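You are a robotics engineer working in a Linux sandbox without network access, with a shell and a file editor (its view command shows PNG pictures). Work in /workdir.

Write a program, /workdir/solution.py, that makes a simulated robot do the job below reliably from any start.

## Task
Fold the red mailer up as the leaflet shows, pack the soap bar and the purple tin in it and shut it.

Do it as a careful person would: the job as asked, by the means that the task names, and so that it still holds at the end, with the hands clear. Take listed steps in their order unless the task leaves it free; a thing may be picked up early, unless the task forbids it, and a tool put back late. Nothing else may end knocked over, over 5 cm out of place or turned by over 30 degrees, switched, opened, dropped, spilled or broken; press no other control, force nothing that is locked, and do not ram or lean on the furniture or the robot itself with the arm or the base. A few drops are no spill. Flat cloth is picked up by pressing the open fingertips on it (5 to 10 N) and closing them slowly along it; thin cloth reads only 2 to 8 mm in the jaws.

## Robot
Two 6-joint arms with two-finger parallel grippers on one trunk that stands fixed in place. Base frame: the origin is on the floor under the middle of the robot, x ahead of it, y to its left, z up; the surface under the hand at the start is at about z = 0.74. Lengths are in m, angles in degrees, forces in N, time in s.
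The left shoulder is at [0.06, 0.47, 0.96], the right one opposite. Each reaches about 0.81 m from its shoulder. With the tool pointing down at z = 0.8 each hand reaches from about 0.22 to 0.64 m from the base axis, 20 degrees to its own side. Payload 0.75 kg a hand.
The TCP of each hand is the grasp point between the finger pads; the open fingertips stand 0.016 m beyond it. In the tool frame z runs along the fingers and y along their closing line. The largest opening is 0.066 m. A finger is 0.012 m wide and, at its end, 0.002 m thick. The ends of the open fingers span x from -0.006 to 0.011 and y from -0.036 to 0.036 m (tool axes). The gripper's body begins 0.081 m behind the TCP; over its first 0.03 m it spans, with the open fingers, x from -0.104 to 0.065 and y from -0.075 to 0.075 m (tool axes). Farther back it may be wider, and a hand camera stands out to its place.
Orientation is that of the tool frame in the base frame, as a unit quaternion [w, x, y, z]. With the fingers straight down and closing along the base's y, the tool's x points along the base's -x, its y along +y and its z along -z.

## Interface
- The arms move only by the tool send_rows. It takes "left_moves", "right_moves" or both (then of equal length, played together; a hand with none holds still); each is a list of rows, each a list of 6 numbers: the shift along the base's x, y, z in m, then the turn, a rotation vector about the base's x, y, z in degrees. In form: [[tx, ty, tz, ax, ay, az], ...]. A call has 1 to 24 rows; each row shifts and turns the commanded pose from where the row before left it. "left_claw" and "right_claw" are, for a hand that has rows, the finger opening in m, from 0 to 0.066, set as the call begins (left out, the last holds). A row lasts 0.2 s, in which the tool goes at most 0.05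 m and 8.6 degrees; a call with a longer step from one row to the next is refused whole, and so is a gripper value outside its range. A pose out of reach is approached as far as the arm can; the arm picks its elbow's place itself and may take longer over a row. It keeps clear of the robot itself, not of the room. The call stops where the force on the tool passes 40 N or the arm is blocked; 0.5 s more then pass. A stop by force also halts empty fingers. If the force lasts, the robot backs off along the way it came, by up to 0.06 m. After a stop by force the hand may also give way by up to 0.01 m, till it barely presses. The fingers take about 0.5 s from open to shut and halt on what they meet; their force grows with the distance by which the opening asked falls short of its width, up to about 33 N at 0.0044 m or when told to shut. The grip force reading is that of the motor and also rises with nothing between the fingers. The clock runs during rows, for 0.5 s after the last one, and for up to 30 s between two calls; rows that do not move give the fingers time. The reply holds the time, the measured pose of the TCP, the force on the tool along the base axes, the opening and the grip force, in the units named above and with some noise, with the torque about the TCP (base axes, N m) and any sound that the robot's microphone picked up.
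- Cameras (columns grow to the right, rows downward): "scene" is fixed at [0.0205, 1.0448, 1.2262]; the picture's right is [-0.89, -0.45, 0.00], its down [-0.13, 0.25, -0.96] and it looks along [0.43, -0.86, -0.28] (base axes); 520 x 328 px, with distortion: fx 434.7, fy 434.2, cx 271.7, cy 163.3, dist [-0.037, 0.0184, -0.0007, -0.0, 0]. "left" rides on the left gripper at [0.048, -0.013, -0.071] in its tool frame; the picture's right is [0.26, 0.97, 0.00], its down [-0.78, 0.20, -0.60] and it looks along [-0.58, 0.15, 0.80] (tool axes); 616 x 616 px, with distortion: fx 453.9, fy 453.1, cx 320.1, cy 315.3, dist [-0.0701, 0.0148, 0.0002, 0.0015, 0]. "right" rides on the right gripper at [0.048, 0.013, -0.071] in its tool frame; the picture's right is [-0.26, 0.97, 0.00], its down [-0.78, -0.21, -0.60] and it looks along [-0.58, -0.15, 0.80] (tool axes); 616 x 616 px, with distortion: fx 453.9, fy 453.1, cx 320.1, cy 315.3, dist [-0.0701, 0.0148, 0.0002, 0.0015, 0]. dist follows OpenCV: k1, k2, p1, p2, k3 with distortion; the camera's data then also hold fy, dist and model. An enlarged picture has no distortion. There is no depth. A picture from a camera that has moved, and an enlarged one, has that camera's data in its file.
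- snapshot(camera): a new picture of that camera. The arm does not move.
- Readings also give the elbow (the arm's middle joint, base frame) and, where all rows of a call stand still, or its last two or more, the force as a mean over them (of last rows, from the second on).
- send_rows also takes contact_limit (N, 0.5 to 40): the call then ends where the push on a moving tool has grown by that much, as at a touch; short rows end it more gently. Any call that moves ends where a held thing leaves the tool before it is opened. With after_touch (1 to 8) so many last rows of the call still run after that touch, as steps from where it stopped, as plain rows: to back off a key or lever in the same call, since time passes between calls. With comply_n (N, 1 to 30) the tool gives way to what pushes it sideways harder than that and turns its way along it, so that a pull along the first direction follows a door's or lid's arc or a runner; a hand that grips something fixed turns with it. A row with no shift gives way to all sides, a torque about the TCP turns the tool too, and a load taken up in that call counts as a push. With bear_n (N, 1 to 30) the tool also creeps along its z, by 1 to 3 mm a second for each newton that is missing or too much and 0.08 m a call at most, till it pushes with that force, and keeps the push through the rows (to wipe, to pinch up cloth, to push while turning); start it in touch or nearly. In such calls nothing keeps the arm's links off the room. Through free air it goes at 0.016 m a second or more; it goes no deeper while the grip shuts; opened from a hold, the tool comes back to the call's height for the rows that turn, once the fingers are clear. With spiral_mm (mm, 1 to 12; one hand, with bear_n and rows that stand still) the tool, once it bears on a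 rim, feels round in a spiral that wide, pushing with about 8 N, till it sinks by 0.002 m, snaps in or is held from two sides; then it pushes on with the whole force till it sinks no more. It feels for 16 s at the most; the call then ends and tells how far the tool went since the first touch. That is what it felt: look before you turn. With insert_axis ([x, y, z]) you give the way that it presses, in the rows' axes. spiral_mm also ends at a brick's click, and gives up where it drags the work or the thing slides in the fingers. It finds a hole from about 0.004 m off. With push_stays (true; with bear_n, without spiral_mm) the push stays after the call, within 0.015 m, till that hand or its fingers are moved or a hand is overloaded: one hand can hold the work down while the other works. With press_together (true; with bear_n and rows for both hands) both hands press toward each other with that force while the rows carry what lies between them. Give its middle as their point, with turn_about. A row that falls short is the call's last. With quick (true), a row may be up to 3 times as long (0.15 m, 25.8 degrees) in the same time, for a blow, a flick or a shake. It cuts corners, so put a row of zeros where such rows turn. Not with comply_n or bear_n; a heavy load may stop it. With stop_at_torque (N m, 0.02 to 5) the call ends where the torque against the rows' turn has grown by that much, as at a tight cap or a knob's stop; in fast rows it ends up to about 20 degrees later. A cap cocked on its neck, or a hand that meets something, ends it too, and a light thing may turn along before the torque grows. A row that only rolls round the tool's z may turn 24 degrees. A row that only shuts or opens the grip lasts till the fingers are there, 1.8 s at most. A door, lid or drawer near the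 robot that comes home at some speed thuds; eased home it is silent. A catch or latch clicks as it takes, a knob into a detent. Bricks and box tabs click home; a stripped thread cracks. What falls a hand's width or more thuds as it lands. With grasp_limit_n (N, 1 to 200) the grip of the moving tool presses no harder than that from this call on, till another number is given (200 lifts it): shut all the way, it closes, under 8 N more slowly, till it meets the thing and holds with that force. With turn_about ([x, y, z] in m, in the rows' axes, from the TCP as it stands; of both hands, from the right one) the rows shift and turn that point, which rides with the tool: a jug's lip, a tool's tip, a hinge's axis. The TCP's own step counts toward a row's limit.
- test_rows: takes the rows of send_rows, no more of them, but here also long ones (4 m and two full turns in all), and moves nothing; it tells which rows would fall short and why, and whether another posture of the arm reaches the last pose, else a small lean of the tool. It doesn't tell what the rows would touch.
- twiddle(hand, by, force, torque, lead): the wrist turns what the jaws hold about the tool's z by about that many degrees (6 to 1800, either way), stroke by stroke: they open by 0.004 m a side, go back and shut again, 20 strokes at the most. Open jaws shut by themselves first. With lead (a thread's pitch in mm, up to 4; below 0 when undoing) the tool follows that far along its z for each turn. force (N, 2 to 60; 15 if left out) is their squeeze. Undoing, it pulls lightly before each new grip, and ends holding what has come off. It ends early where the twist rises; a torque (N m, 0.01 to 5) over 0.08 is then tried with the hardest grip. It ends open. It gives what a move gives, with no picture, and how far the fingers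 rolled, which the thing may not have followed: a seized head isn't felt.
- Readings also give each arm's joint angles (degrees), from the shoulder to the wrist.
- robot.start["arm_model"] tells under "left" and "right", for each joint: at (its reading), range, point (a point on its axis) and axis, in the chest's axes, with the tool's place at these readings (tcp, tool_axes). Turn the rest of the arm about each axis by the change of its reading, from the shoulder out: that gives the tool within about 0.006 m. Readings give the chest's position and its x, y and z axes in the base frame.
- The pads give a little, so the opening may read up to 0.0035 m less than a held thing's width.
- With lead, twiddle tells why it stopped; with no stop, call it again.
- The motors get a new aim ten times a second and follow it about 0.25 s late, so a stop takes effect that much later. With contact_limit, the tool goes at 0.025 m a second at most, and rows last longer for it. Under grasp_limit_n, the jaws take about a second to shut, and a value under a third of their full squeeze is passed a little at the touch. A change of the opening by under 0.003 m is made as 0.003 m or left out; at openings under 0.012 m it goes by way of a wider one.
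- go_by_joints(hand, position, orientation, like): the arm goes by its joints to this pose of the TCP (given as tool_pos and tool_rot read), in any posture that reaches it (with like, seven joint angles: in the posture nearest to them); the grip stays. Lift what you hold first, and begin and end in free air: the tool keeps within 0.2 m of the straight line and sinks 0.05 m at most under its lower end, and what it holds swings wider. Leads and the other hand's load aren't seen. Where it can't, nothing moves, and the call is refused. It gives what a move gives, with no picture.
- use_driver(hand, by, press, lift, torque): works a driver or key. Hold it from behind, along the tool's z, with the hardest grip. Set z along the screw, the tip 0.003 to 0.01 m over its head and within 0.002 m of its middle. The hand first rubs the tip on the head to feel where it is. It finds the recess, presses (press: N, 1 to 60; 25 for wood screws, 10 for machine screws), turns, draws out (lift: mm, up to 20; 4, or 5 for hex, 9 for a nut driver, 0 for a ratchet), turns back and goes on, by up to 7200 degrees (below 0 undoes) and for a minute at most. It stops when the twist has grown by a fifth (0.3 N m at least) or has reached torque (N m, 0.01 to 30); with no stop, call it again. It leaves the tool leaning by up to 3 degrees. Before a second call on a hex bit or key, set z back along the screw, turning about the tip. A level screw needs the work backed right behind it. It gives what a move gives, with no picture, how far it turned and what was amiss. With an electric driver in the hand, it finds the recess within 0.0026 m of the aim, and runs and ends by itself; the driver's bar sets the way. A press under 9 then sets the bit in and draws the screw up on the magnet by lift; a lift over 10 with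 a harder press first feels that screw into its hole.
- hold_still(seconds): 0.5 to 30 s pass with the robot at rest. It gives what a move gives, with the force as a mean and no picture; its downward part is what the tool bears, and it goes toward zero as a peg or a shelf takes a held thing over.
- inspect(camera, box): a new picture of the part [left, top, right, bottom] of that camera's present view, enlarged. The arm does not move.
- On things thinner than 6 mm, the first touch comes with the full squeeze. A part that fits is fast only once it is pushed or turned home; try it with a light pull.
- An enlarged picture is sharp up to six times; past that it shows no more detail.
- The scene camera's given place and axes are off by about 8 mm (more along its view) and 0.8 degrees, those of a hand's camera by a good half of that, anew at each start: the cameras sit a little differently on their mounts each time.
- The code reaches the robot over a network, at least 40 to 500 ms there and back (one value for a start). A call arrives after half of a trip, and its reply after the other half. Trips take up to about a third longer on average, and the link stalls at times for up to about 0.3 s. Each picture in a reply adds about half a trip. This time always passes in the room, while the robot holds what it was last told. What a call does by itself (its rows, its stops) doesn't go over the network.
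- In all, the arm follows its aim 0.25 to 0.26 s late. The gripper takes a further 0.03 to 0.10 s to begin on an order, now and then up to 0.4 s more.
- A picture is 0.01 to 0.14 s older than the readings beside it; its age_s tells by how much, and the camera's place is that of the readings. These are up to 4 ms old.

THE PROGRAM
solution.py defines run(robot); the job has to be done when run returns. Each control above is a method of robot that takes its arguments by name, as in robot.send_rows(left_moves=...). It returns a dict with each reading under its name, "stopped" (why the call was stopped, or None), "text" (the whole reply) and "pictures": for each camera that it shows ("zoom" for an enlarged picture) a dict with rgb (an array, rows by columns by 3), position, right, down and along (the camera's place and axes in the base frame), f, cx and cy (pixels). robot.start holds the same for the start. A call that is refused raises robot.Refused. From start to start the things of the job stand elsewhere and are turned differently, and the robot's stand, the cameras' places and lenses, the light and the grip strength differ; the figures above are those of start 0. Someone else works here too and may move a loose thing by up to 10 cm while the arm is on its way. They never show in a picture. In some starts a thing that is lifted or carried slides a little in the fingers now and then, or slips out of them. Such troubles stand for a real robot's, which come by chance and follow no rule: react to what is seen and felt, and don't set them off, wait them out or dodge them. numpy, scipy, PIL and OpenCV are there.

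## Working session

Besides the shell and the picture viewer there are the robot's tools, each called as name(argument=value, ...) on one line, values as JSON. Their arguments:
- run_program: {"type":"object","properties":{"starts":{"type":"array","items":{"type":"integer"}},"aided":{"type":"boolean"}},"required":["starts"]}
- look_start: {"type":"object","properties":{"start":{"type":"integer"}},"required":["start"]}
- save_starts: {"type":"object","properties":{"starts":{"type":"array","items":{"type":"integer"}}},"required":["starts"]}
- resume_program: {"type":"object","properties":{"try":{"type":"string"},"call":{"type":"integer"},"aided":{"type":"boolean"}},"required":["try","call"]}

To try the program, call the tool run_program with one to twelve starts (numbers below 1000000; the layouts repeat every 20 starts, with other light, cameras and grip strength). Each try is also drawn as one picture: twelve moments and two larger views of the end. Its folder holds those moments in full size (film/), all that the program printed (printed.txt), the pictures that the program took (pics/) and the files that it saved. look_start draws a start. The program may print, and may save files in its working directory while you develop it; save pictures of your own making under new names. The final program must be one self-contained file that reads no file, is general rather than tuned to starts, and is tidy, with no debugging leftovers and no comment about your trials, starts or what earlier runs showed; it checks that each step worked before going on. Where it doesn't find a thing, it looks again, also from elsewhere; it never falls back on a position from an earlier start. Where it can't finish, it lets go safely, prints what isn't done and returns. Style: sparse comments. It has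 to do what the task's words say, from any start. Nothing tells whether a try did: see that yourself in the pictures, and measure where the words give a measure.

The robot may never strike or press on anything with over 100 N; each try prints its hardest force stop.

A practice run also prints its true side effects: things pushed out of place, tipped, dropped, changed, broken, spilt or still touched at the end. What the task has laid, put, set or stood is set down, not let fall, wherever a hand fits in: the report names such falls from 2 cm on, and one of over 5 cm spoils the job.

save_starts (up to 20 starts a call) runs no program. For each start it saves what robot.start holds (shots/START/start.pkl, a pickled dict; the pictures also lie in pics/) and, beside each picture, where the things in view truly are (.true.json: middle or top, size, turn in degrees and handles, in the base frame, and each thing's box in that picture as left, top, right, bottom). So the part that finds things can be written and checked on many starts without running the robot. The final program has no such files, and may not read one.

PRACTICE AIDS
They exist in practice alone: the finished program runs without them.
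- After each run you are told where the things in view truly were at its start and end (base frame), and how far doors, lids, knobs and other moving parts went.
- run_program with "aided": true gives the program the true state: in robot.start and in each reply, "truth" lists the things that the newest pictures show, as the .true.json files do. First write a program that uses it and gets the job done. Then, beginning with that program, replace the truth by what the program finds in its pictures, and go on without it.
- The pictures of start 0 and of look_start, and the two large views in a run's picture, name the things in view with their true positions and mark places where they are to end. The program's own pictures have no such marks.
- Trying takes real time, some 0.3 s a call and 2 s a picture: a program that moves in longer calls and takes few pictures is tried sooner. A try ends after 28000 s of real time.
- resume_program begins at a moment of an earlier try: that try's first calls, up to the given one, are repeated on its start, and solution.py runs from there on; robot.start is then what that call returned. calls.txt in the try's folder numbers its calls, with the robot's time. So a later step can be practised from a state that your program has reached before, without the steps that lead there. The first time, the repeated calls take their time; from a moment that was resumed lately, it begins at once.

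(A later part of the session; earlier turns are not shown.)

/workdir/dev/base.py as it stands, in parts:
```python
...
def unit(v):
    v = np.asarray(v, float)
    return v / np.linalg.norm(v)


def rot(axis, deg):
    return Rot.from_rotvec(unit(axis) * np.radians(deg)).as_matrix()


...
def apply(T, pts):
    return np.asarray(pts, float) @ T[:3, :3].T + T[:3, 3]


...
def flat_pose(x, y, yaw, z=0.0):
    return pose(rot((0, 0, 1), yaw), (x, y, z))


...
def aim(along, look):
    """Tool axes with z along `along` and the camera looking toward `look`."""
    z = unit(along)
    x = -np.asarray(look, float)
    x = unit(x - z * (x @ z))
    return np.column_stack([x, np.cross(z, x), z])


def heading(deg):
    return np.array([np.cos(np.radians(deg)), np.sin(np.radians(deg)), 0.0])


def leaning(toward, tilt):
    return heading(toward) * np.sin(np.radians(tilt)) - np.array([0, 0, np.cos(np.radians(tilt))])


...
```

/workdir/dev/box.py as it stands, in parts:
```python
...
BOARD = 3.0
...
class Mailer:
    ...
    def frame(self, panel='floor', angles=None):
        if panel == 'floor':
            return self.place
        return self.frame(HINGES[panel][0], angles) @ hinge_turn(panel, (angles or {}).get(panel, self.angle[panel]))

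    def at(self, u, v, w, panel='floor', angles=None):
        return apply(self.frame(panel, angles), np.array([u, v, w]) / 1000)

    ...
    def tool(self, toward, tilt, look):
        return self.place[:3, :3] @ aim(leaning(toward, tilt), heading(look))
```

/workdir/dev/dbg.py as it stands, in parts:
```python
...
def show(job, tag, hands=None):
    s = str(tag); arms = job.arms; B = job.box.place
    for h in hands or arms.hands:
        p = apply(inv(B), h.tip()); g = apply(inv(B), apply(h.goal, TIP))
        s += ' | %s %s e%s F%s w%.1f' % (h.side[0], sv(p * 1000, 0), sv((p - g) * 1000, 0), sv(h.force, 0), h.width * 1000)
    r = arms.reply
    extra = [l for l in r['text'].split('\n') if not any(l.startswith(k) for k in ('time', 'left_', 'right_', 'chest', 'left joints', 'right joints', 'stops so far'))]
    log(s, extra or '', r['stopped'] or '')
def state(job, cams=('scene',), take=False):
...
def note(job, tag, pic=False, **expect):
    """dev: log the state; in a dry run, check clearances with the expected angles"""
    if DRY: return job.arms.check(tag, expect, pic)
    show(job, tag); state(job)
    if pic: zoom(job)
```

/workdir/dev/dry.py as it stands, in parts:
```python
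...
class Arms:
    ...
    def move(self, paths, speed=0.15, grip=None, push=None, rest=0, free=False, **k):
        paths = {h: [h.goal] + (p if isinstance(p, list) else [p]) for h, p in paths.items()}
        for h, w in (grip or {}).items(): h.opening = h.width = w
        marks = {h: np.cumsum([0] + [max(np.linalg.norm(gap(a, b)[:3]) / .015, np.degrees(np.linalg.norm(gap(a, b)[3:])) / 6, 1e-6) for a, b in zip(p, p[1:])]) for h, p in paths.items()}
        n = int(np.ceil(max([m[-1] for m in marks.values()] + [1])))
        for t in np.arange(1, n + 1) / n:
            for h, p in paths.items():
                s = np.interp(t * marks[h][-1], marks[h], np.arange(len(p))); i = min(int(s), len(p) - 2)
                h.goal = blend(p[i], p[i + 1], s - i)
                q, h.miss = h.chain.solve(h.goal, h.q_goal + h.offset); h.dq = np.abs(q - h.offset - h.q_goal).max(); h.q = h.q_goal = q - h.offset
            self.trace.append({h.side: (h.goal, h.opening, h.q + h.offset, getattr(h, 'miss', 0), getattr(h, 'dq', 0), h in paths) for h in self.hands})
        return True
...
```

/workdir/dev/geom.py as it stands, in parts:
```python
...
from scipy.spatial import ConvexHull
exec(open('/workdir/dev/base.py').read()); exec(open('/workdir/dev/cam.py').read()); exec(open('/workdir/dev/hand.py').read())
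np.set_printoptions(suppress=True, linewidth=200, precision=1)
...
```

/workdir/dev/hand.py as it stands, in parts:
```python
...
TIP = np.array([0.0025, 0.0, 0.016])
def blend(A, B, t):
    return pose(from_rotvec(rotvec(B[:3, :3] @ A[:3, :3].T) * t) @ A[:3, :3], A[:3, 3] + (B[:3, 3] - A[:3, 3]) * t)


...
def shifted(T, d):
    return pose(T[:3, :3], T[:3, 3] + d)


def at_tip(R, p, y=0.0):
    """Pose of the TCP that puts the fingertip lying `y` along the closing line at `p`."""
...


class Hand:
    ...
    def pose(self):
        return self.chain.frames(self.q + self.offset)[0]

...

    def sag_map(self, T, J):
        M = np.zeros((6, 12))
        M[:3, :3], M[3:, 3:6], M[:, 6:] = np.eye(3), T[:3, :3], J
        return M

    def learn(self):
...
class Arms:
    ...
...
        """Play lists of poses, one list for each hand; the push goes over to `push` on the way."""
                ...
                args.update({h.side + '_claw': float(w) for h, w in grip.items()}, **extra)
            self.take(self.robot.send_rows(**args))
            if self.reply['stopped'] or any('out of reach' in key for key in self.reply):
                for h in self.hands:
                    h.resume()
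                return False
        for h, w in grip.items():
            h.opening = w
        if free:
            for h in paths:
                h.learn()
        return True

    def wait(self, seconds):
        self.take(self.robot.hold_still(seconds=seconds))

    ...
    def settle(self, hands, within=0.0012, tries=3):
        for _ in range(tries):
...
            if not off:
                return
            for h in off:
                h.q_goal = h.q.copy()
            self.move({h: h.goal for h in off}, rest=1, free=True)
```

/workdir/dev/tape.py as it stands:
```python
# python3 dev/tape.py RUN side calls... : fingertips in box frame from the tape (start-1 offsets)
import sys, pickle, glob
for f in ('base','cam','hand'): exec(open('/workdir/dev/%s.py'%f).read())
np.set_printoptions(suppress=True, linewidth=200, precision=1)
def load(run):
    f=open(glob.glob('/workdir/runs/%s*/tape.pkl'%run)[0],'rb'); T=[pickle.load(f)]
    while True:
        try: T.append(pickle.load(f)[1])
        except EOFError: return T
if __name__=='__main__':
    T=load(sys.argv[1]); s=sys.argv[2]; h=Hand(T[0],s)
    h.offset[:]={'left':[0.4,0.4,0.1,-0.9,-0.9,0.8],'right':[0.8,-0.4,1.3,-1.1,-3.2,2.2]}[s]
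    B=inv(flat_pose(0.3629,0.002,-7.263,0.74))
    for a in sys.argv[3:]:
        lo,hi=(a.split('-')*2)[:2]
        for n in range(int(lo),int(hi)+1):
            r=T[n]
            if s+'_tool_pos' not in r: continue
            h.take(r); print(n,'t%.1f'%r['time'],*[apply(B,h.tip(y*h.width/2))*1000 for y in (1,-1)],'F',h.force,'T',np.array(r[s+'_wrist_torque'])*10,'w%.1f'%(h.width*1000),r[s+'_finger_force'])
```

```bash
cd /workdir
python3 - <<'EOF'
s=open('/workdir/dev/hand.py').read()
s=s.replace("""        if free:
            for h in paths:
                h.learn()""","""        if free:
            for h in paths:
                if not h.loaded():
                    h.learn()""")
s=s.replace("""off = [h for h in hands if np.linalg.norm(h.tip() - apply(h.goal, TIP)) > within]""","""off = [h for h in hands if np.linalg.norm(h.miss()) > within and not h.loaded()]""")
s=s.replace("""    def sag_map(self""","""    def miss(self, y=0.0):
        return self.tip(y) - apply(self.goal, TIP + (0, y, 0))

    def loaded(self):
        return np.linalg.norm(self.force) > 10

    def sag_map(self""")
open('/workdir/dev/hand.py','w').write(s)
s=open('/workdir/dev/dry.py').read()
s=s.replace("h.miss = h.chain","h.short = h.chain").replace("getattr(h, 'miss', 0)","getattr(h, 'short', 0)")
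open('/workdir/dev/dry.py','w').write(s)
s=open('/workdir/dev/dbg.py').read()
s=s.replace("    for h in hands or arms.hands:\n","    for h in hands or [h for h in arms.hands if h.tip()[2] < 0.9]:\n")
open('/workdir/dev/dbg.py','w').write(s)
EOF
cat > dev/job.py <<'EOF'


OPEN = 0.066
UP = np.array([0.0, 0.0, 1.0])


def finger(R, way, opening=OPEN):
    """Place along the closing line of the finger that lies toward `way`."""
    return np.sign(R[:, 1] @ way) * opening / 2


def heel(R):
    """How far a fingertip's lowest corner lies under its middle."""
    return 0.0065 * abs(R[2, 0]) + 0.002 * abs(R[2, 1])


def turned(keys, t):
    """Orientation at `t` between the (t, R) pairs of `keys`."""
    s = np.interp(t, [k[0] for k in keys], np.arange(len(keys)))
    i = min(int(s), len(keys) - 2)
    return blend(pose(keys[i][1]), pose(keys[i + 1][1]), s - i)[:3, :3]


class Job:
    def __init__(self, robot):
        self.robot = robot
        self.arms = Arms(robot)
        self.left, self.right = self.arms.hands
        self.box = Mailer(flat_pose(0.37, 0, 0, 0.74))

    def go(self, paths, **how):
        self.arms.move(paths, free=True, **how)
        self.arms.settle(list(paths))

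    def travel(self, paths, **how):
        self.arms.move(paths, free=True, **dict(dict(speed=0.22), **how))

    def other(self, hand):
        return self.right if hand is self.left else self.left

    def parked(self, hand):
        return pose(aim(leaning(-hand.sign * 90, 10), heading(-hand.sign * 90)), (0.34, hand.sign * 0.26, 0.93))

    def park(self, *hands, **how):
        self.travel({h: self.parked(h) for h in hands or self.arms.hands}, **how)

    def bear(self, hand, goal, push, y=0.0, rounds=1):
        """Go to `goal` pushing, then take the place where the fingertip stopped as the goal."""
        self.arms.move({hand: goal}, push={hand: push}, speed=0.04, rest=1)
        for _ in range(rounds):
            way = unit(push)
            self.arms.move({hand: shifted(hand.goal, way * (hand.miss(y) @ way))}, speed=0.04, rest=1)

    def hold(self, hand, u, v, R, force=12):
        spot = at_tip(R, self.box.at(u, v, BOARD) + UP * heel(R))
        self.travel({hand: shifted(spot, UP * 0.012 - R[:, 2] * 0.08)}, grip={hand: 0})
        self.go({hand: shifted(spot, UP * 0.008)})
        self.bear(hand, spot, -UP * force)

    def let_go(self, hand):
        up = shifted(hand.goal, UP * 0.012)
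        self.arms.move({hand: up}, push={hand: (0, 0, 0)}, speed=0.05)
        self.travel({hand: shifted(up, -up[:3, 2] * 0.08)})

    def prise(self, hand, edge, keys, opening, stay, slant=0.0):
        """Take a flat flap up by friction on its cut edge; edge(a) gives the edge and the way it faces at angle a."""
        arms = self.arms
        point, out = edge(0)
        R = keys[0][1]
        y = finger(R, out, opening)
        start = at_tip(R, point + (out - slant) * 0.006 + UP * (heel(R) - BOARD / 2000), y)
        self.travel({hand: shifted(start, UP * 0.06)}, grip={hand: opening})
        self.go({hand: shifted(start, UP * 0.007)})
        note(self, 'over')
        self.bear(hand, start, -UP * 4, y)
        show(self, 'down', [hand])
        arms.move({hand: shifted(hand.goal, (slant - out) * 0.006)}, push={hand: (slant - out) * 7 - UP * 3}, speed=0.03, rest=1)
        show(self, 'in', [hand])
        tip = hand.tip(y)
        first = 0
        for last in np.linspace(0, keys[-1][0], 4)[1:]:
            path = [at_tip(turned(keys, a), tip + edge(a)[0] - point, y) for a in np.linspace(first, last, 5)[1:]]
            arms.move({hand: path}, push={hand: (slant * (1 - last / keys[-1][0]) - edge(last)[1]) * 7}, speed=0.05)
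            first = last
            note(self, 'at %d' % last, last == keys[-1][0], **{k: v * last for k, v in self.expect.items()})
        arms.wait(stay)
        state(self)
        arms.move({hand: shifted(hand.goal, edge(last)[1] * 0.008)}, push={hand: (0, 0, 0)}, speed=0.05)
        self.travel({hand: shifted(hand.goal, UP * 0.03 - hand.goal[:3, 2] * 0.03)})
        note(self, 'off', **{k: v * last * .45 for k, v in self.expect.items()})

    def edge(self, panel, u, v, out, angles):
        def place(a):
            T = self.box.frame(panel, angles(a))
            return apply(T, np.array([u, v, BOARD / 2]) / 1000), T[:3, :3] @ (out[0], out[1], 0)
        return place

    def look(self):
        state(self, take=True)

    def start_side(self, hand):
        s, side, box = hand.sign, hand.side + ' ', self.box
        self.hold(self.other(hand), 0, s * 115, box.tool(s * 90, 35, 0))
        edge = self.edge(side + 'inner', 0, s * 202.5, (0, s), lambda a: {side + 'top': a / 2, side + 'inner': a / 2})
        R = box.tool(-s * 90, 33, 0)
        self.expect = {side[0] + 'T': .5, side[0] + 'I': .5}
        self.prise(hand, edge, [(0, R), (75, R)], 0, 2)
        self.let_go(self.other(hand))

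    def start_front(self):
        box = self.box
        self.hold(self.left, 25, -10, box.tool(-110, 40, -20))
        edge = self.edge('front', -108.5, -35, (-1, 0), lambda a: {'front': a})
        R = box.tool(55, 14, 90)
        self.expect = {'F': 1}
        self.prise(self.right, edge, [(0, R), (55, box.tool(90, 25, 90))], OPEN, 2)
        self.let_go(self.left)

    def start_back(self):
        box = self.box
        self.hold(self.left, -25, -15, box.tool(-90, 40, 0))
        edge = self.edge('back', 106.8, -93, (1, 0), lambda a: {'back': a})
        self.expect = {'B': 1}
        R = box.tool(90, 12, 90)
        axis = box.way(0, -1, 0)
        self.prise(self.right, edge, [(0, rot(axis, -6) @ R), (30, rot(axis, 10) @ R), (100, rot(axis, 50) @ box.tool(90, 35, 90))], OPEN, 8, box.way(0, 0.45, 0))
        self.let_go(self.left)
EOF
cat > dev/x1.py <<'EOF'


def run(robot):
    global JOB
    JOB = job = Job(robot); L, R = job.arms.hands
    L.offset[:] = [0.4, 0.4, 0.1, -0.9, -0.9, 0.8]; R.offset[:] = [0.8, -0.4, 1.3, -1.1, -3.2, 2.2]
    for h in (L, R): h.goal = h.pose()
    job.box.place = flat_pose(0.3629, 0.002, -7.263, 0.74)
    job.travel({h: pose(aim((0, 0, -1), heading(-h.sign * 45)), (0.3, h.sign * 0.33, 1.0)) for h in (L, R)}, speed=.15)
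    job.park(); note(job, 'parked')
    for h in (R, L):
        job.start_side(h); job.park(); job.look()
    job.start_front(); job.park(); job.look()
    job.start_back(); job.park(); job.look(); note(job, 'end', True)
EOF
python3 dev/dry.py dev/job.py dev/x1.py
```

```text
parked            | q [32, 0, 116, 10, 59, -63] [32, 0, 116, 10, 59, -63]
over             l box -1 f+1-rO@0.6; r box 7 f+1-rI@1.0 | q [29, 26, 131, 85, 26, -43]
at 25            l box -1 f+1-rO@0.2; r box -2 f+1-rI@1.0 | q [31, 23, 130, 79, 26, -35]
at 50            l box -1 f+1-rO@0.5; r box -1 f+1-rI@0.5 | q [33, 21, 128, 71, 26, -24]
at 75            l box -1 f+1-rO@0.5; r box -1 f-1-rI@1.0 | q [36, 20, 125, 65, 26, -15]
off              l box -1 f+1-rO@0.2; r box 8 f-1-rI@0.2 | q [33, 9, 125, 49, 33, 2]
over             l box 7 f-1-lI@1.0; r box -1 f-1-lO@0.8 | q [23, 33, 114, 57, 39, -33]
at 25            l box -2 f-1-lI@1.0; r box -1 f-1-lO@0.2 | q [24, 30, 114, 55, 39, -28]
at 50            l box -1 f-1-lI@0.5; r box -1 f-1-lO@0.5 | q [26, 28, 113, 53, 40, -23]
at 75            l box -1 f+1-lI@1.0; r box -1 f-1-lO@0.5 | q [29, 27, 111, 51, 41, -18]
off              l box 8 f+1-lI@0.2; r box -1 f-1-lO@0.2 | q [27, 18, 111, 43, 48, -9]
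over             l box 13 f+1-B@0.7; l table 23 rail-@0.7; r box 7 f+1-F@1.0; r plat 17 rail-p@1.0; hands 22 rail-rail@1.0 | q [66, 37, 95, -8, 35, -12]
at 18            l box 13 f+1-B@0.2; l table 23 rail-@0.2; r box -1 f+1-F@1.0; r plat 17 rail-p@0.4; hands 19 rail-rail@0.6 | q [63, 35, 98, 1, 30, -21]
at 36            l box 13 f+1-B@0.5; l table 23 rail-@0.5; r box -1 f+1-F@1.0; hands 25 rail-rail@0.5 | q [60, 32, 100, 11, 28, -32]
at 55            l box 13 f+1-B@0.5; l table 23 rail-@0.5; r box -1 f+1-F@1.0 | q [57, 31, 102, 24, 27, -46]
off              l box 13 f+1-B@0.2; l table 23 rail-@0.2; r box 6 f+1-F@0.2 | q [56, 22, 103, 19, 34, -41]
over             l box 18 rail-lFe@0.7; l table 23 rail-@0.7; r box 6 f-1-rW@1.0 | q [40, 45, 79, 16, 52, -52]
at 33            l box 18 rail-lFe@0.1; l table 23 rail-@0.1; r box -6 f-1-rW@0.3; hands 10 rail-block@1.0 | q [47, 36, 95, -3, 32, -35]
at 66            l box -5 block-lid@1.0; l table 23 rail-@0.2; r box -0 f-1-rBe@1.0; hands 17 rail-block@0.2; r q5 11 -@1.0; r dq -45 -@1.0 | q [53, 30, 114, -94, 11, 52]
at 100           l box -39 block-lid@0.8; l table 23 rail-@0.2; r box -5 cam-rI@1.0; r table 6 rail-@1.0; r plat 24 wrist-p@1.0; r dq -30 -@0.2 | q [59, 36, 126, -149, 42, 105]
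off              l box -34 block-lid@0.2; l table 23 rail-@0.2; r box 2 cam-rt2@0.2; r table 14 rail-@0.2; r plat 28 wrist-p@0.2 | q [61, 24, 133, -142, 38, 99]
end              l box 25 f+1-F@0.0; r q5 8 -@0.6; r dq -37 -@0.6 | q [32, 0, 116, 10, 59, -63] [32, 0, 116, 10, 59, -63]
```

View /workdir/pics/a.png

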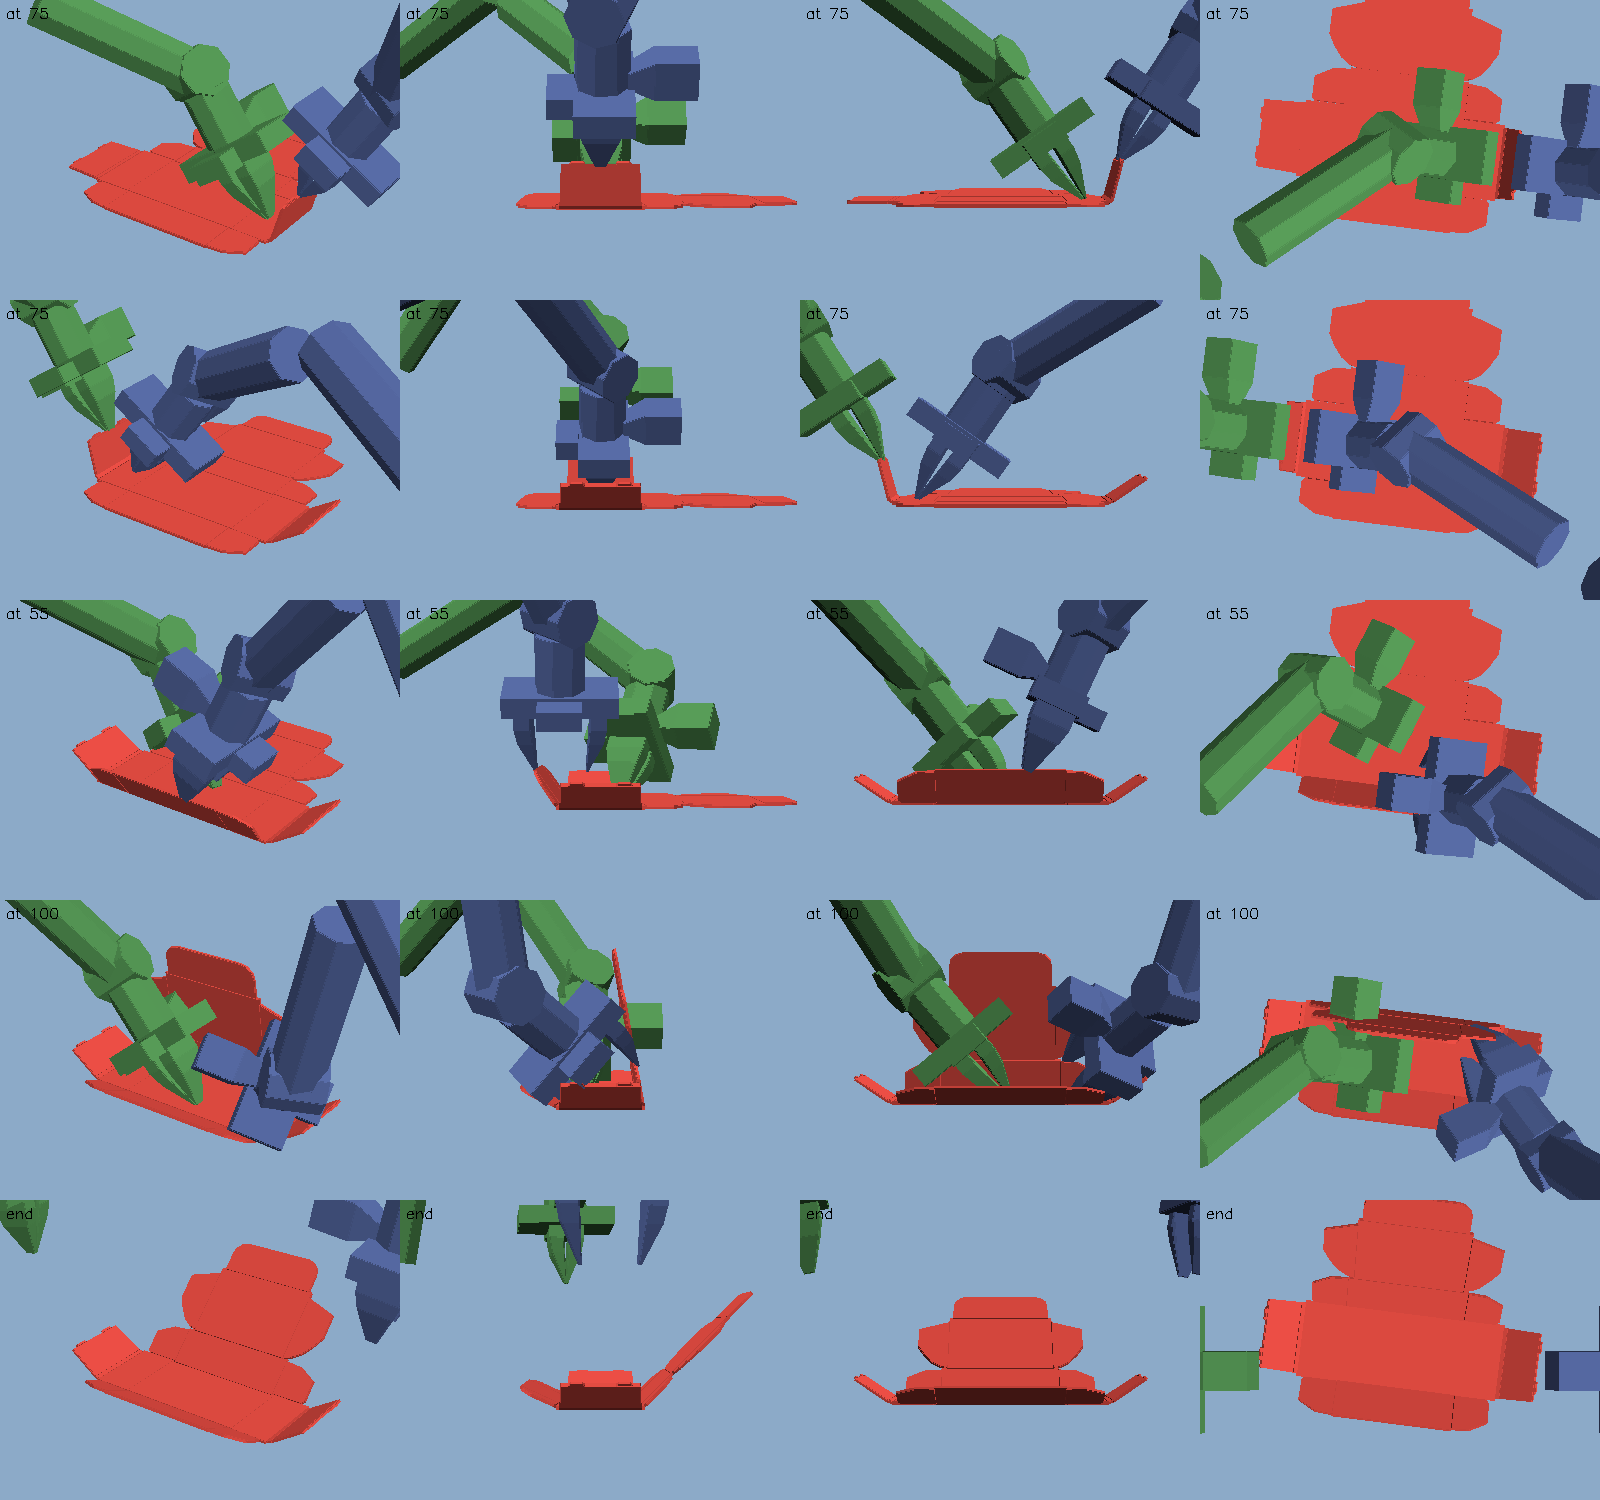

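```bash
cd /workdir; python3 - <<'EOF'
s=open('/workdir/dev/job.py').read()
s=s.replace("self.hold(self.left, -25, -15, box.tool(-90, 40, 0))","self.hold(self.left, -22, 0, box.tool(-90, 35, 180))")
s=s.replace("R = box.tool(90, 12, 90)","R = box.tool(90, 5, 90)")
s=s.replace("[(0, rot(axis, -6) @ R), (30, rot(axis, 10) @ R), (100, rot(axis, 50) @ box.tool(90, 35, 90))]","[(0, rot(axis, -6) @ R), (90, rot(axis, 42) @ R)]")
s=s.replace("[(0, rot(axis, -6) @ R), (90, rot(axis, 42) @ R)]","[(0, rot(axis, -6) @ R), (30, rot(axis, 12) @ R), (90, rot(axis, 42) @ R)]")
open('/workdir/dev/job.py','w').write(s)
EOF
python3 dev/dry.py dev/job.py dev/x1.py | tail -6
sed -i "s/R = box.tool(90, 5, 90)/R = box.tool(90, 5, -90)/" dev/job.py; python3 dev/dry.py dev/job.py dev/x1.py | tail -6
```

```text
over             l box 21 f-1-F@0.7; r box 4 f-1-rW@1.0; l lim 0 q6-@0.6; l MISS -149 -@0.7 | q [42, 48, 72, 9, 60, -45]
at 30            l box 21 f-1-F@0.2; l MISS -149 -@0.2; l lim 0 q6-@0.2; r box -8 f-1-rW@0.3; hands 10 rail-block@1.0 | q [49, 40, 87, -11, 42, -27]
at 60            l box 21 f-1-F@0.3; l MISS -149 -@0.3; l lim 0 q6-@0.3; r box -0 f-1-rBe@0.7; hands -14 rail-block@1.0 | q [57, 36, 97, -39, 36, 3]
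at 90            l box 12 cam-lW@1.0; l MISS -149 -@0.3; l lim 0 q6-@0.3; r box -1 f-1-rW@1.0; hands -21 rail-block@1.0 | q [65, 37, 104, -68, 41, 35]
off              l box 21 f-1-F@0.2; l MISS -149 -@0.2; l lim 0 q6-@0.2; r box 7 f-1-rW@0.2; hands -18 rail-block@0.2 | q [68, 28, 106, -60, 46, 27]
end              l box 27 f-1-F@0.0; l MISS -117 -@0.0; l lim 0 q6-@0.0; hands 13 rail-block@0.1 | q [32, 0, 116, 10, 59, -63] [32, 0, 116, 10, 59, -63]
over             l box 21 f-1-F@0.6; r box 4 f+1-rW@1.0; l lim 0 q6-@0.5; l MISS -149 -@0.6; r lim 0 q6-@0.8; r MISS -878 -@1.0 | q [41, 48, 73, 9, 60, -175]
at 30            l box 21 f-1-F@0.1; l MISS -149 -@0.1; l lim 0 q6-@0.1; r box -7 f+1-rW@0.2; r MISS -881 -@0.2; r lim 0 q6-@0.1 | q [48, 36, 97, -11, 37, -175]
at 60            l box 21 f-1-F@0.3; l MISS -149 -@0.3; l lim 0 q6-@0.3; r box 1 f+1-rBe@0.3; r MISS -366 -@0.3; r lim 0 q6-@0.3 | q [56, 32, 106, -43, 32, -173]
at 90            l box 12 cam-lW@1.0; l MISS -149 -@0.3; l lim 0 q6-@0.3; r box 1 f-1-rO@1.0 | q [65, 34, 112, -74, 39, -138]
off              l box 21 f-1-F@0.2; l MISS -149 -@0.2; l lim 0 q6-@0.2; r box 9 f-1-rO@0.2 | q [68, 24, 114, -64, 44, -148]
end              l box 27 f-1-F@0.0; l MISS -117 -@0.0; l lim 0 q6-@0.0 | q [32, 0, 116, 10, 59, -63] [32, 0, 116, 10, 59, -63]
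```

```bash
cd /workdir; ls dev; wc -l dev/*.py
```

```text
base.py
box.py
cam.py
dbg.py
dry.py
exp1.py
exp2.py
exp3.py
exp4.py
exp5.py
exp6.py
exp7.py
g1.py
geo1.py
geom.py
hand.py
job.py
last.sh
mk.sh
mont.py
rec.py
resume.txt
t1.py
t2.py
t3.py
t4.py
t5.py
t6.py
t7.py
tape.py
true_poses.npy
x1.py
xhead.py
  113 dev/base.py
   35 dev/box.py
   36 dev/cam.py
   60 dev/dbg.py
   58 dev/dry.py
   32 dev/exp1.py
   23 dev/exp2.py
   28 dev/exp3.py
   29 dev/exp4.py
   23 dev/exp5.py
   15 dev/exp6.py
   43 dev/exp7.py
   10 dev/g1.py
   28 dev/geo1.py
  123 dev/geom.py
  164 dev/hand.py
  127 dev/job.py
   18 dev/mont.py
   30 dev/rec.py
   13 dev/t1.py
   72 dev/t2.py
   35 dev/t3.py
   10 dev/t4.py
   35 dev/t5.py
   14 dev/t6.py
   13 dev/t7.py
   19 dev/tape.py
   14 dev/x1.py
   18 dev/xhead.py
 1238 total
```

```bash
cd /workdir; cat dev/base.py dev/cam.py dev/hand.py
```

```text
import numpy as np
import cv2
from scipy.spatial.transform import Rotation as Rot

SIDES = ('left', 'right')


def unit(v):
    v = np.asarray(v, float)
    return v / np.linalg.norm(v)


def rot(axis, deg):
    return Rot.from_rotvec(unit(axis) * np.radians(deg)).as_matrix()


def rotvec(R):
    return Rot.from_matrix(R).as_rotvec()


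def from_rotvec(v):
    return Rot.from_rotvec(v).as_matrix()


def pose(R=None, p=(0, 0, 0)):
    T = np.eye(4)
    if R is not None:
        T[:3, :3] = R
    T[:3, 3] = p
    return T


def inv(T):
    return pose(T[:3, :3].T, -T[:3, :3].T @ T[:3, 3])


def apply(T, pts):
    return np.asarray(pts, float) @ T[:3, :3].T + T[:3, 3]


def about(point, axis, deg):
    R = rot(axis, deg)
    return pose(R, np.asarray(point, float) - R @ np.asarray(point, float))


def flat_pose(x, y, yaw, z=0.0):
    return pose(rot((0, 0, 1), yaw), (x, y, z))


def yaw_of(T):
    return np.degrees(np.arctan2(T[1, 0], T[0, 0]))


def wrap(deg):
    return (deg + 180.0) % 360.0 - 180.0


def aim(along, look):
    """Tool axes with z along `along` and the camera looking toward `look`."""
    z = unit(along)
    x = -np.asarray(look, float)
    x = unit(x - z * (x @ z))
    return np.column_stack([x, np.cross(z, x), z])


def heading(deg):
    return np.array([np.cos(np.radians(deg)), np.sin(np.radians(deg)), 0.0])


def leaning(toward, tilt):
    return heading(toward) * np.sin(np.radians(tilt)) - np.array([0, 0, np.cos(np.radians(tilt))])


def read_pose(reply, side):
    w, x, y, z = reply[side + '_tool_rot']
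    return pose(Rot.from_quat([x, y, z, w]).as_matrix(), reply[side + '_tool_pos'])


class Chain:
    def __init__(self, start, side):
        m = start['arm_model'][side]
        keep = [i for i, a in enumerate(m['axis']) if np.linalg.norm(a) > 0.5]
        self.keep = keep
        chest = pose(np.array(start['chest axes']).T, start['chest position'])
        self.at = np.array(m['at'])[keep]
        self.range = np.array(m['range'])[keep]
        self.point = apply(chest, np.array(m['point'])[keep])
        self.axis = np.array([unit(chest[:3, :3] @ m['axis'][i]) for i in keep])
        self.home = chest @ pose(Rot.from_matrix(np.array(m['tool_axes']).T).as_matrix(), m['tcp'])

    def frames(self, q):
        T = np.eye(4)
        pts, axes = [], []
        for p, a, d in zip(self.point, self.axis, np.asarray(q) - self.at):
            pts.append(apply(T, p))
            axes.append(T[:3, :3] @ a)
            T = T @ about(p, a, d)
        return T @ self.home, np.array(pts), np.array(axes)

    def jacobian(self, q):
        T, pts, axes = self.frames(q)
        return T, np.vstack([np.cross(axes, T[:3, 3] - pts).T, axes.T])

    def solve(self, goal, q):
        q = np.array(q, float)
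        for _ in range(60):
            T, J = self.jacobian(q)
            e = np.r_[goal[:3, 3] - T[:3, 3], rotvec(goal[:3, :3] @ T[:3, :3].T)]
            if np.abs(e).max() < 1e-4:
                break
            d = J.T @ np.linalg.solve(J @ J.T + 1e-5 * np.eye(6), e)
            q = np.clip(q + np.degrees(d) * min(1, 0.3 / np.abs(d).max()), *self.range.T)
        return q, np.abs(e).max()


class View:
    def __init__(self, pic):
        self.rgb = pic['rgb']
        self.K = np.array([[pic['f'], 0, pic['cx']], [0, pic.get('fy', pic['f']), pic['cy']], [0, 0, 1.0]])
        self.dist = np.zeros(5) if pic.get('dist') is None else np.array(pic['dist'], float)
        axes = np.column_stack([pic['right'], pic['down'], pic['along']])
        self.read = pose(Rot.from_matrix(axes).as_matrix(), pic['position'])
        self.T = self.read.copy()

    def pixels(self, local):
        z = np.maximum(local[..., 2], 1e-3)
        x, y = np.clip(local[..., 0] / z, -1.3, 1.3), np.clip(local[..., 1] / z, -1.3, 1.3)
        k1, k2, p1, p2, k3 = self.dist
        r2 = x * x + y * y
        g = 1 + r2 * (k1 + r2 * (k2 + r2 * k3))
        u = x * g + 2 * p1 * x * y + p2 * (r2 + 2 * x * x)
        v = y * g + p1 * (r2 + 2 * y * y) + 2 * p2 * x * y
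        return np.stack([u * self.K[0, 0] + self.K[0, 2], v * self.K[1, 1] + self.K[1, 2]], -1)

    def project(self, pts, T=None):
        return self.pixels(apply(inv(self.T if T is None else T), pts))

    def rays(self, px):
        n = cv2.undistortPoints(np.asarray(px, float).reshape(-1, 1, 2), self.K, self.dist).reshape(-1, 2)
        return np.column_stack([n, np.ones(len(n))])

    def on_level(self, px, z):
        d = self.rays(px) @ self.T[:3, :3].T
        return self.T[:3, 3] + d * ((z - self.T[2, 3]) / np.minimum(d[:, 2], -1e-3))[:, None]

    def from_above(self, img, frame, span, step, z):
        gx, gy = np.meshgrid(np.arange(span[0], span[1], step), np.arange(span[2], span[3], step))
        px = self.project(apply(frame, np.stack([gx, gy, np.full_like(gx, z)], -1))).astype(np.float32)
        return cv2.remap(img, px[..., 0], px[..., 1], cv2.INTER_LINEAR)


FRICTION = np.array([0.16, 0.98, 0.48, 0.22, 0.30, 0.23])
STIFFNESS = np.array([130.0, 170.0, 250.0, 30.0, 130.0, 10.0])
TIP = np.array([0.0025, 0.0, 0.016])


def blend(A, B, t):
    return pose(from_rotvec(rotvec(B[:3, :3] @ A[:3, :3].T) * t) @ A[:3, :3], A[:3, 3] + (B[:3, 3] - A[:3, 3]) * t)


def gap(A, B):
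    return np.r_[B[:3, 3] - A[:3, 3], rotvec(B[:3, :3] @ A[:3, :3].T)]


def shifted(T, d):
    return pose(T[:3, :3], T[:3, 3] + d)


def at_tip(R, p, y=0.0):
    """Pose of the TCP that puts the fingertip lying `y` along the closing line at `p`."""
    return pose(R, np.asarray(p, float) - R @ (TIP + (0, y, 0)))


class Hand:
    """One arm: its calibration, and the command that makes its soft joints reach a wanted pose."""

    def __init__(self, start, side):
        self.side = side
        self.sign = 1 if side == 'left' else -1
        self.chain = Chain(start, side)
        self.offset = np.zeros(6)
        self.command = read_pose(start, side)
        self.q = self.q_command = self.chain.at.copy()
        self.play = np.zeros(6)
        self.sag = np.r_[0.002, 0.002, 0.008, np.zeros(3), np.radians([0.2, 0.9, 0.5, 0, 0, 0])]
        self.sag_cov = np.diag(np.r_[[0.004] * 3, np.radians([1.5] * 3), np.radians([0.4] * 6)] ** 2)
        self.push = np.zeros(3)
        self.opening = start[side + '_width']
        self.take(start)
        self.goal = self.pose()
        self.q_goal = self.q.copy()

    def take(self, reply):
        s = self.side
        self.read = read_pose(reply, s)
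        self.q = self.chain.solve(self.read, np.array(reply[s + '_joint angles'])[self.chain.keep])[0]
        self.force = np.array(reply.get(s + '_mean force', reply[s + '_contact_force']))
        self.width = reply[s + '_width']

    def pose(self):
        return self.chain.frames(self.q + self.offset)[0]

    def tip(self, y=0.0):
        return apply(self.pose(), TIP + (0, y, 0))

    def miss(self, y=0.0):
        return self.tip(y) - apply(self.goal, TIP + (0, y, 0))

    def loaded(self):
        return np.linalg.norm(self.force) > 10

    def sag_map(self, T, J):
        M = np.zeros((6, 12))
        M[:3, :3], M[3:, 3:6], M[:, 6:] = np.eye(3), T[:3, :3], J
        return M

    def learn(self):
        T, J = self.chain.jacobian(self.q)
        M = self.sag_map(T, J)
        miss = gap(self.command, T) - J @ np.radians(self.play) - M @ self.sag
        self.sag_cov[6:, 6:] += np.eye(6) * np.radians(0.08) ** 2
        S = M @ self.sag_cov @ M.T + J @ J.T * np.radians(0.2) ** 2 + np.eye(6) * 1e-8
        G = self.sag_cov @ M.T @ np.linalg.inv(S)
        self.sag += G @ miss
        self.sag_cov -= G @ M @ self.sag_cov

    def resume(self):
        """After a stopped call the command starts anew from where the hand is."""
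        T, J = self.chain.jacobian(self.q)
        lead = -self.sag_map(T, J) @ self.sag
        self.command = pose(from_rotvec(lead[3:]) @ T[:3, :3], T[:3, 3] + lead[:3])
        self.sag_cov[:6, :6] += np.diag(np.r_[[0.005] * 3, np.radians([1.5] * 3)] ** 2)
        self.goal, self.q_goal, self.play, self.push = self.pose(), self.q.copy(), np.zeros(6), np.zeros(3)

    def row(self, goal, push, ease=False):
        q, miss = self.chain.solve(goal, self.q_goal + self.offset)
        if miss > 0.003:
            raise Trouble('the %s hand cannot reach %s' % (self.side, np.round(goal[:3, 3], 3)))
        q -= self.offset
        self.play = np.clip(self.play - 6 * (q - self.q_goal), -FRICTION, FRICTION)
        self.goal, self.q_goal, self.push = goal, q, push
        T, J = self.chain.jacobian(q)
        torque = J.T @ np.r_[push, np.cross(T[:3, :3] @ TIP, push)]
        lead = J @ (torque / STIFFNESS - np.radians(self.play)) - self.sag_map(T, J) @ self.sag
        step = gap(self.command, pose(from_rotvec(lead[3:]) @ T[:3, :3], T[:3, 3] + lead[:3]))
        step /= max(1.0, np.linalg.norm(step[:3]) / 0.049, np.degrees(np.linalg.norm(step[3:])) / 8.5)
        self.command = pose(from_rotvec(step[3:]) @ self.command[:3, :3], self.command[:3, 3] + step[:3])
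        return [float(x) for x in np.r_[step[:3], np.degrees(step[3:])]]


class Trouble(Exception):
    pass


class Arms:
    def __init__(self, robot):
        self.robot = robot
        self.left, self.right = (Hand(robot.start, s) for s in SIDES)
        self.hands = (self.left, self.right)
        self.heard = []

    def move(self, paths, speed=0.15, grip=None, push=None, rest=0, free=False, **extra):
        """Play lists of poses, one list for each hand; the push goes over to `push` on the way."""
        grip, push = grip or {}, push or {}
        paths = {h: [h.goal] + (p if isinstance(p, list) else [p]) for h, p in paths.items()}
        for h in list(grip) + list(push):
            paths.setdefault(h, [h.goal, h.goal])
        marks = {}
        for h, p in paths.items():
            d = [gap(a, b) for a, b in zip(p, p[1:])]
            marks[h] = np.cumsum([0] + [max(np.linalg.norm(x[:3]) / (0.2 * speed), np.degrees(np.linalg.norm(x[3:])) / 6, 1e-6) for x in d])
        n = int(np.ceil(max([m[-1] for m in marks.values()] + [np.linalg.norm(push[h] - h.push) / 1.5 for h in push] + [1])))
        rows = {}
        for h, p in paths.items():
            first, last = h.push, np.array(push.get(h, h.push), float)
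            rows[h] = []
            for t in list(np.arange(1, n + 1) / n) + [1.0] * rest:
                s = np.interp(t * marks[h][-1], marks[h], np.arange(len(p)))
                i = min(int(s), len(p) - 2)
                rows[h].append(h.row(blend(p[i], p[i + 1], s - i), first + (last - first) * t))
        for k in range(0, n + rest, 24):
            args = {h.side + '_moves': r[k:k + 24] for h, r in rows.items()}
            if k == 0:
                args.update({h.side + '_claw': float(w) for h, w in grip.items()}, **extra)
            self.take(self.robot.send_rows(**args))
            if self.reply['stopped'] or any('out of reach' in key for key in self.reply):
                for h in self.hands:
                    h.resume()
                return False
        for h, w in grip.items():
            h.opening = w
        if free:
            for h in paths:
                if not h.loaded():
                    h.learn()
        return True

    def wait(self, seconds):
        self.take(self.robot.hold_still(seconds=seconds))

    def take(self, reply):
        self.reply = reply
        for h in self.hands:
            h.take(reply)

    def settle(self, hands, within=0.0012, tries=3):
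        for _ in range(tries):
            off = [h for h in hands if np.linalg.norm(h.miss()) > within and not h.loaded()]
            if not off:
                return
            for h in off:
                h.q_goal = h.q.copy()
            self.move({h: h.goal for h in off}, rest=1, free=True)
```

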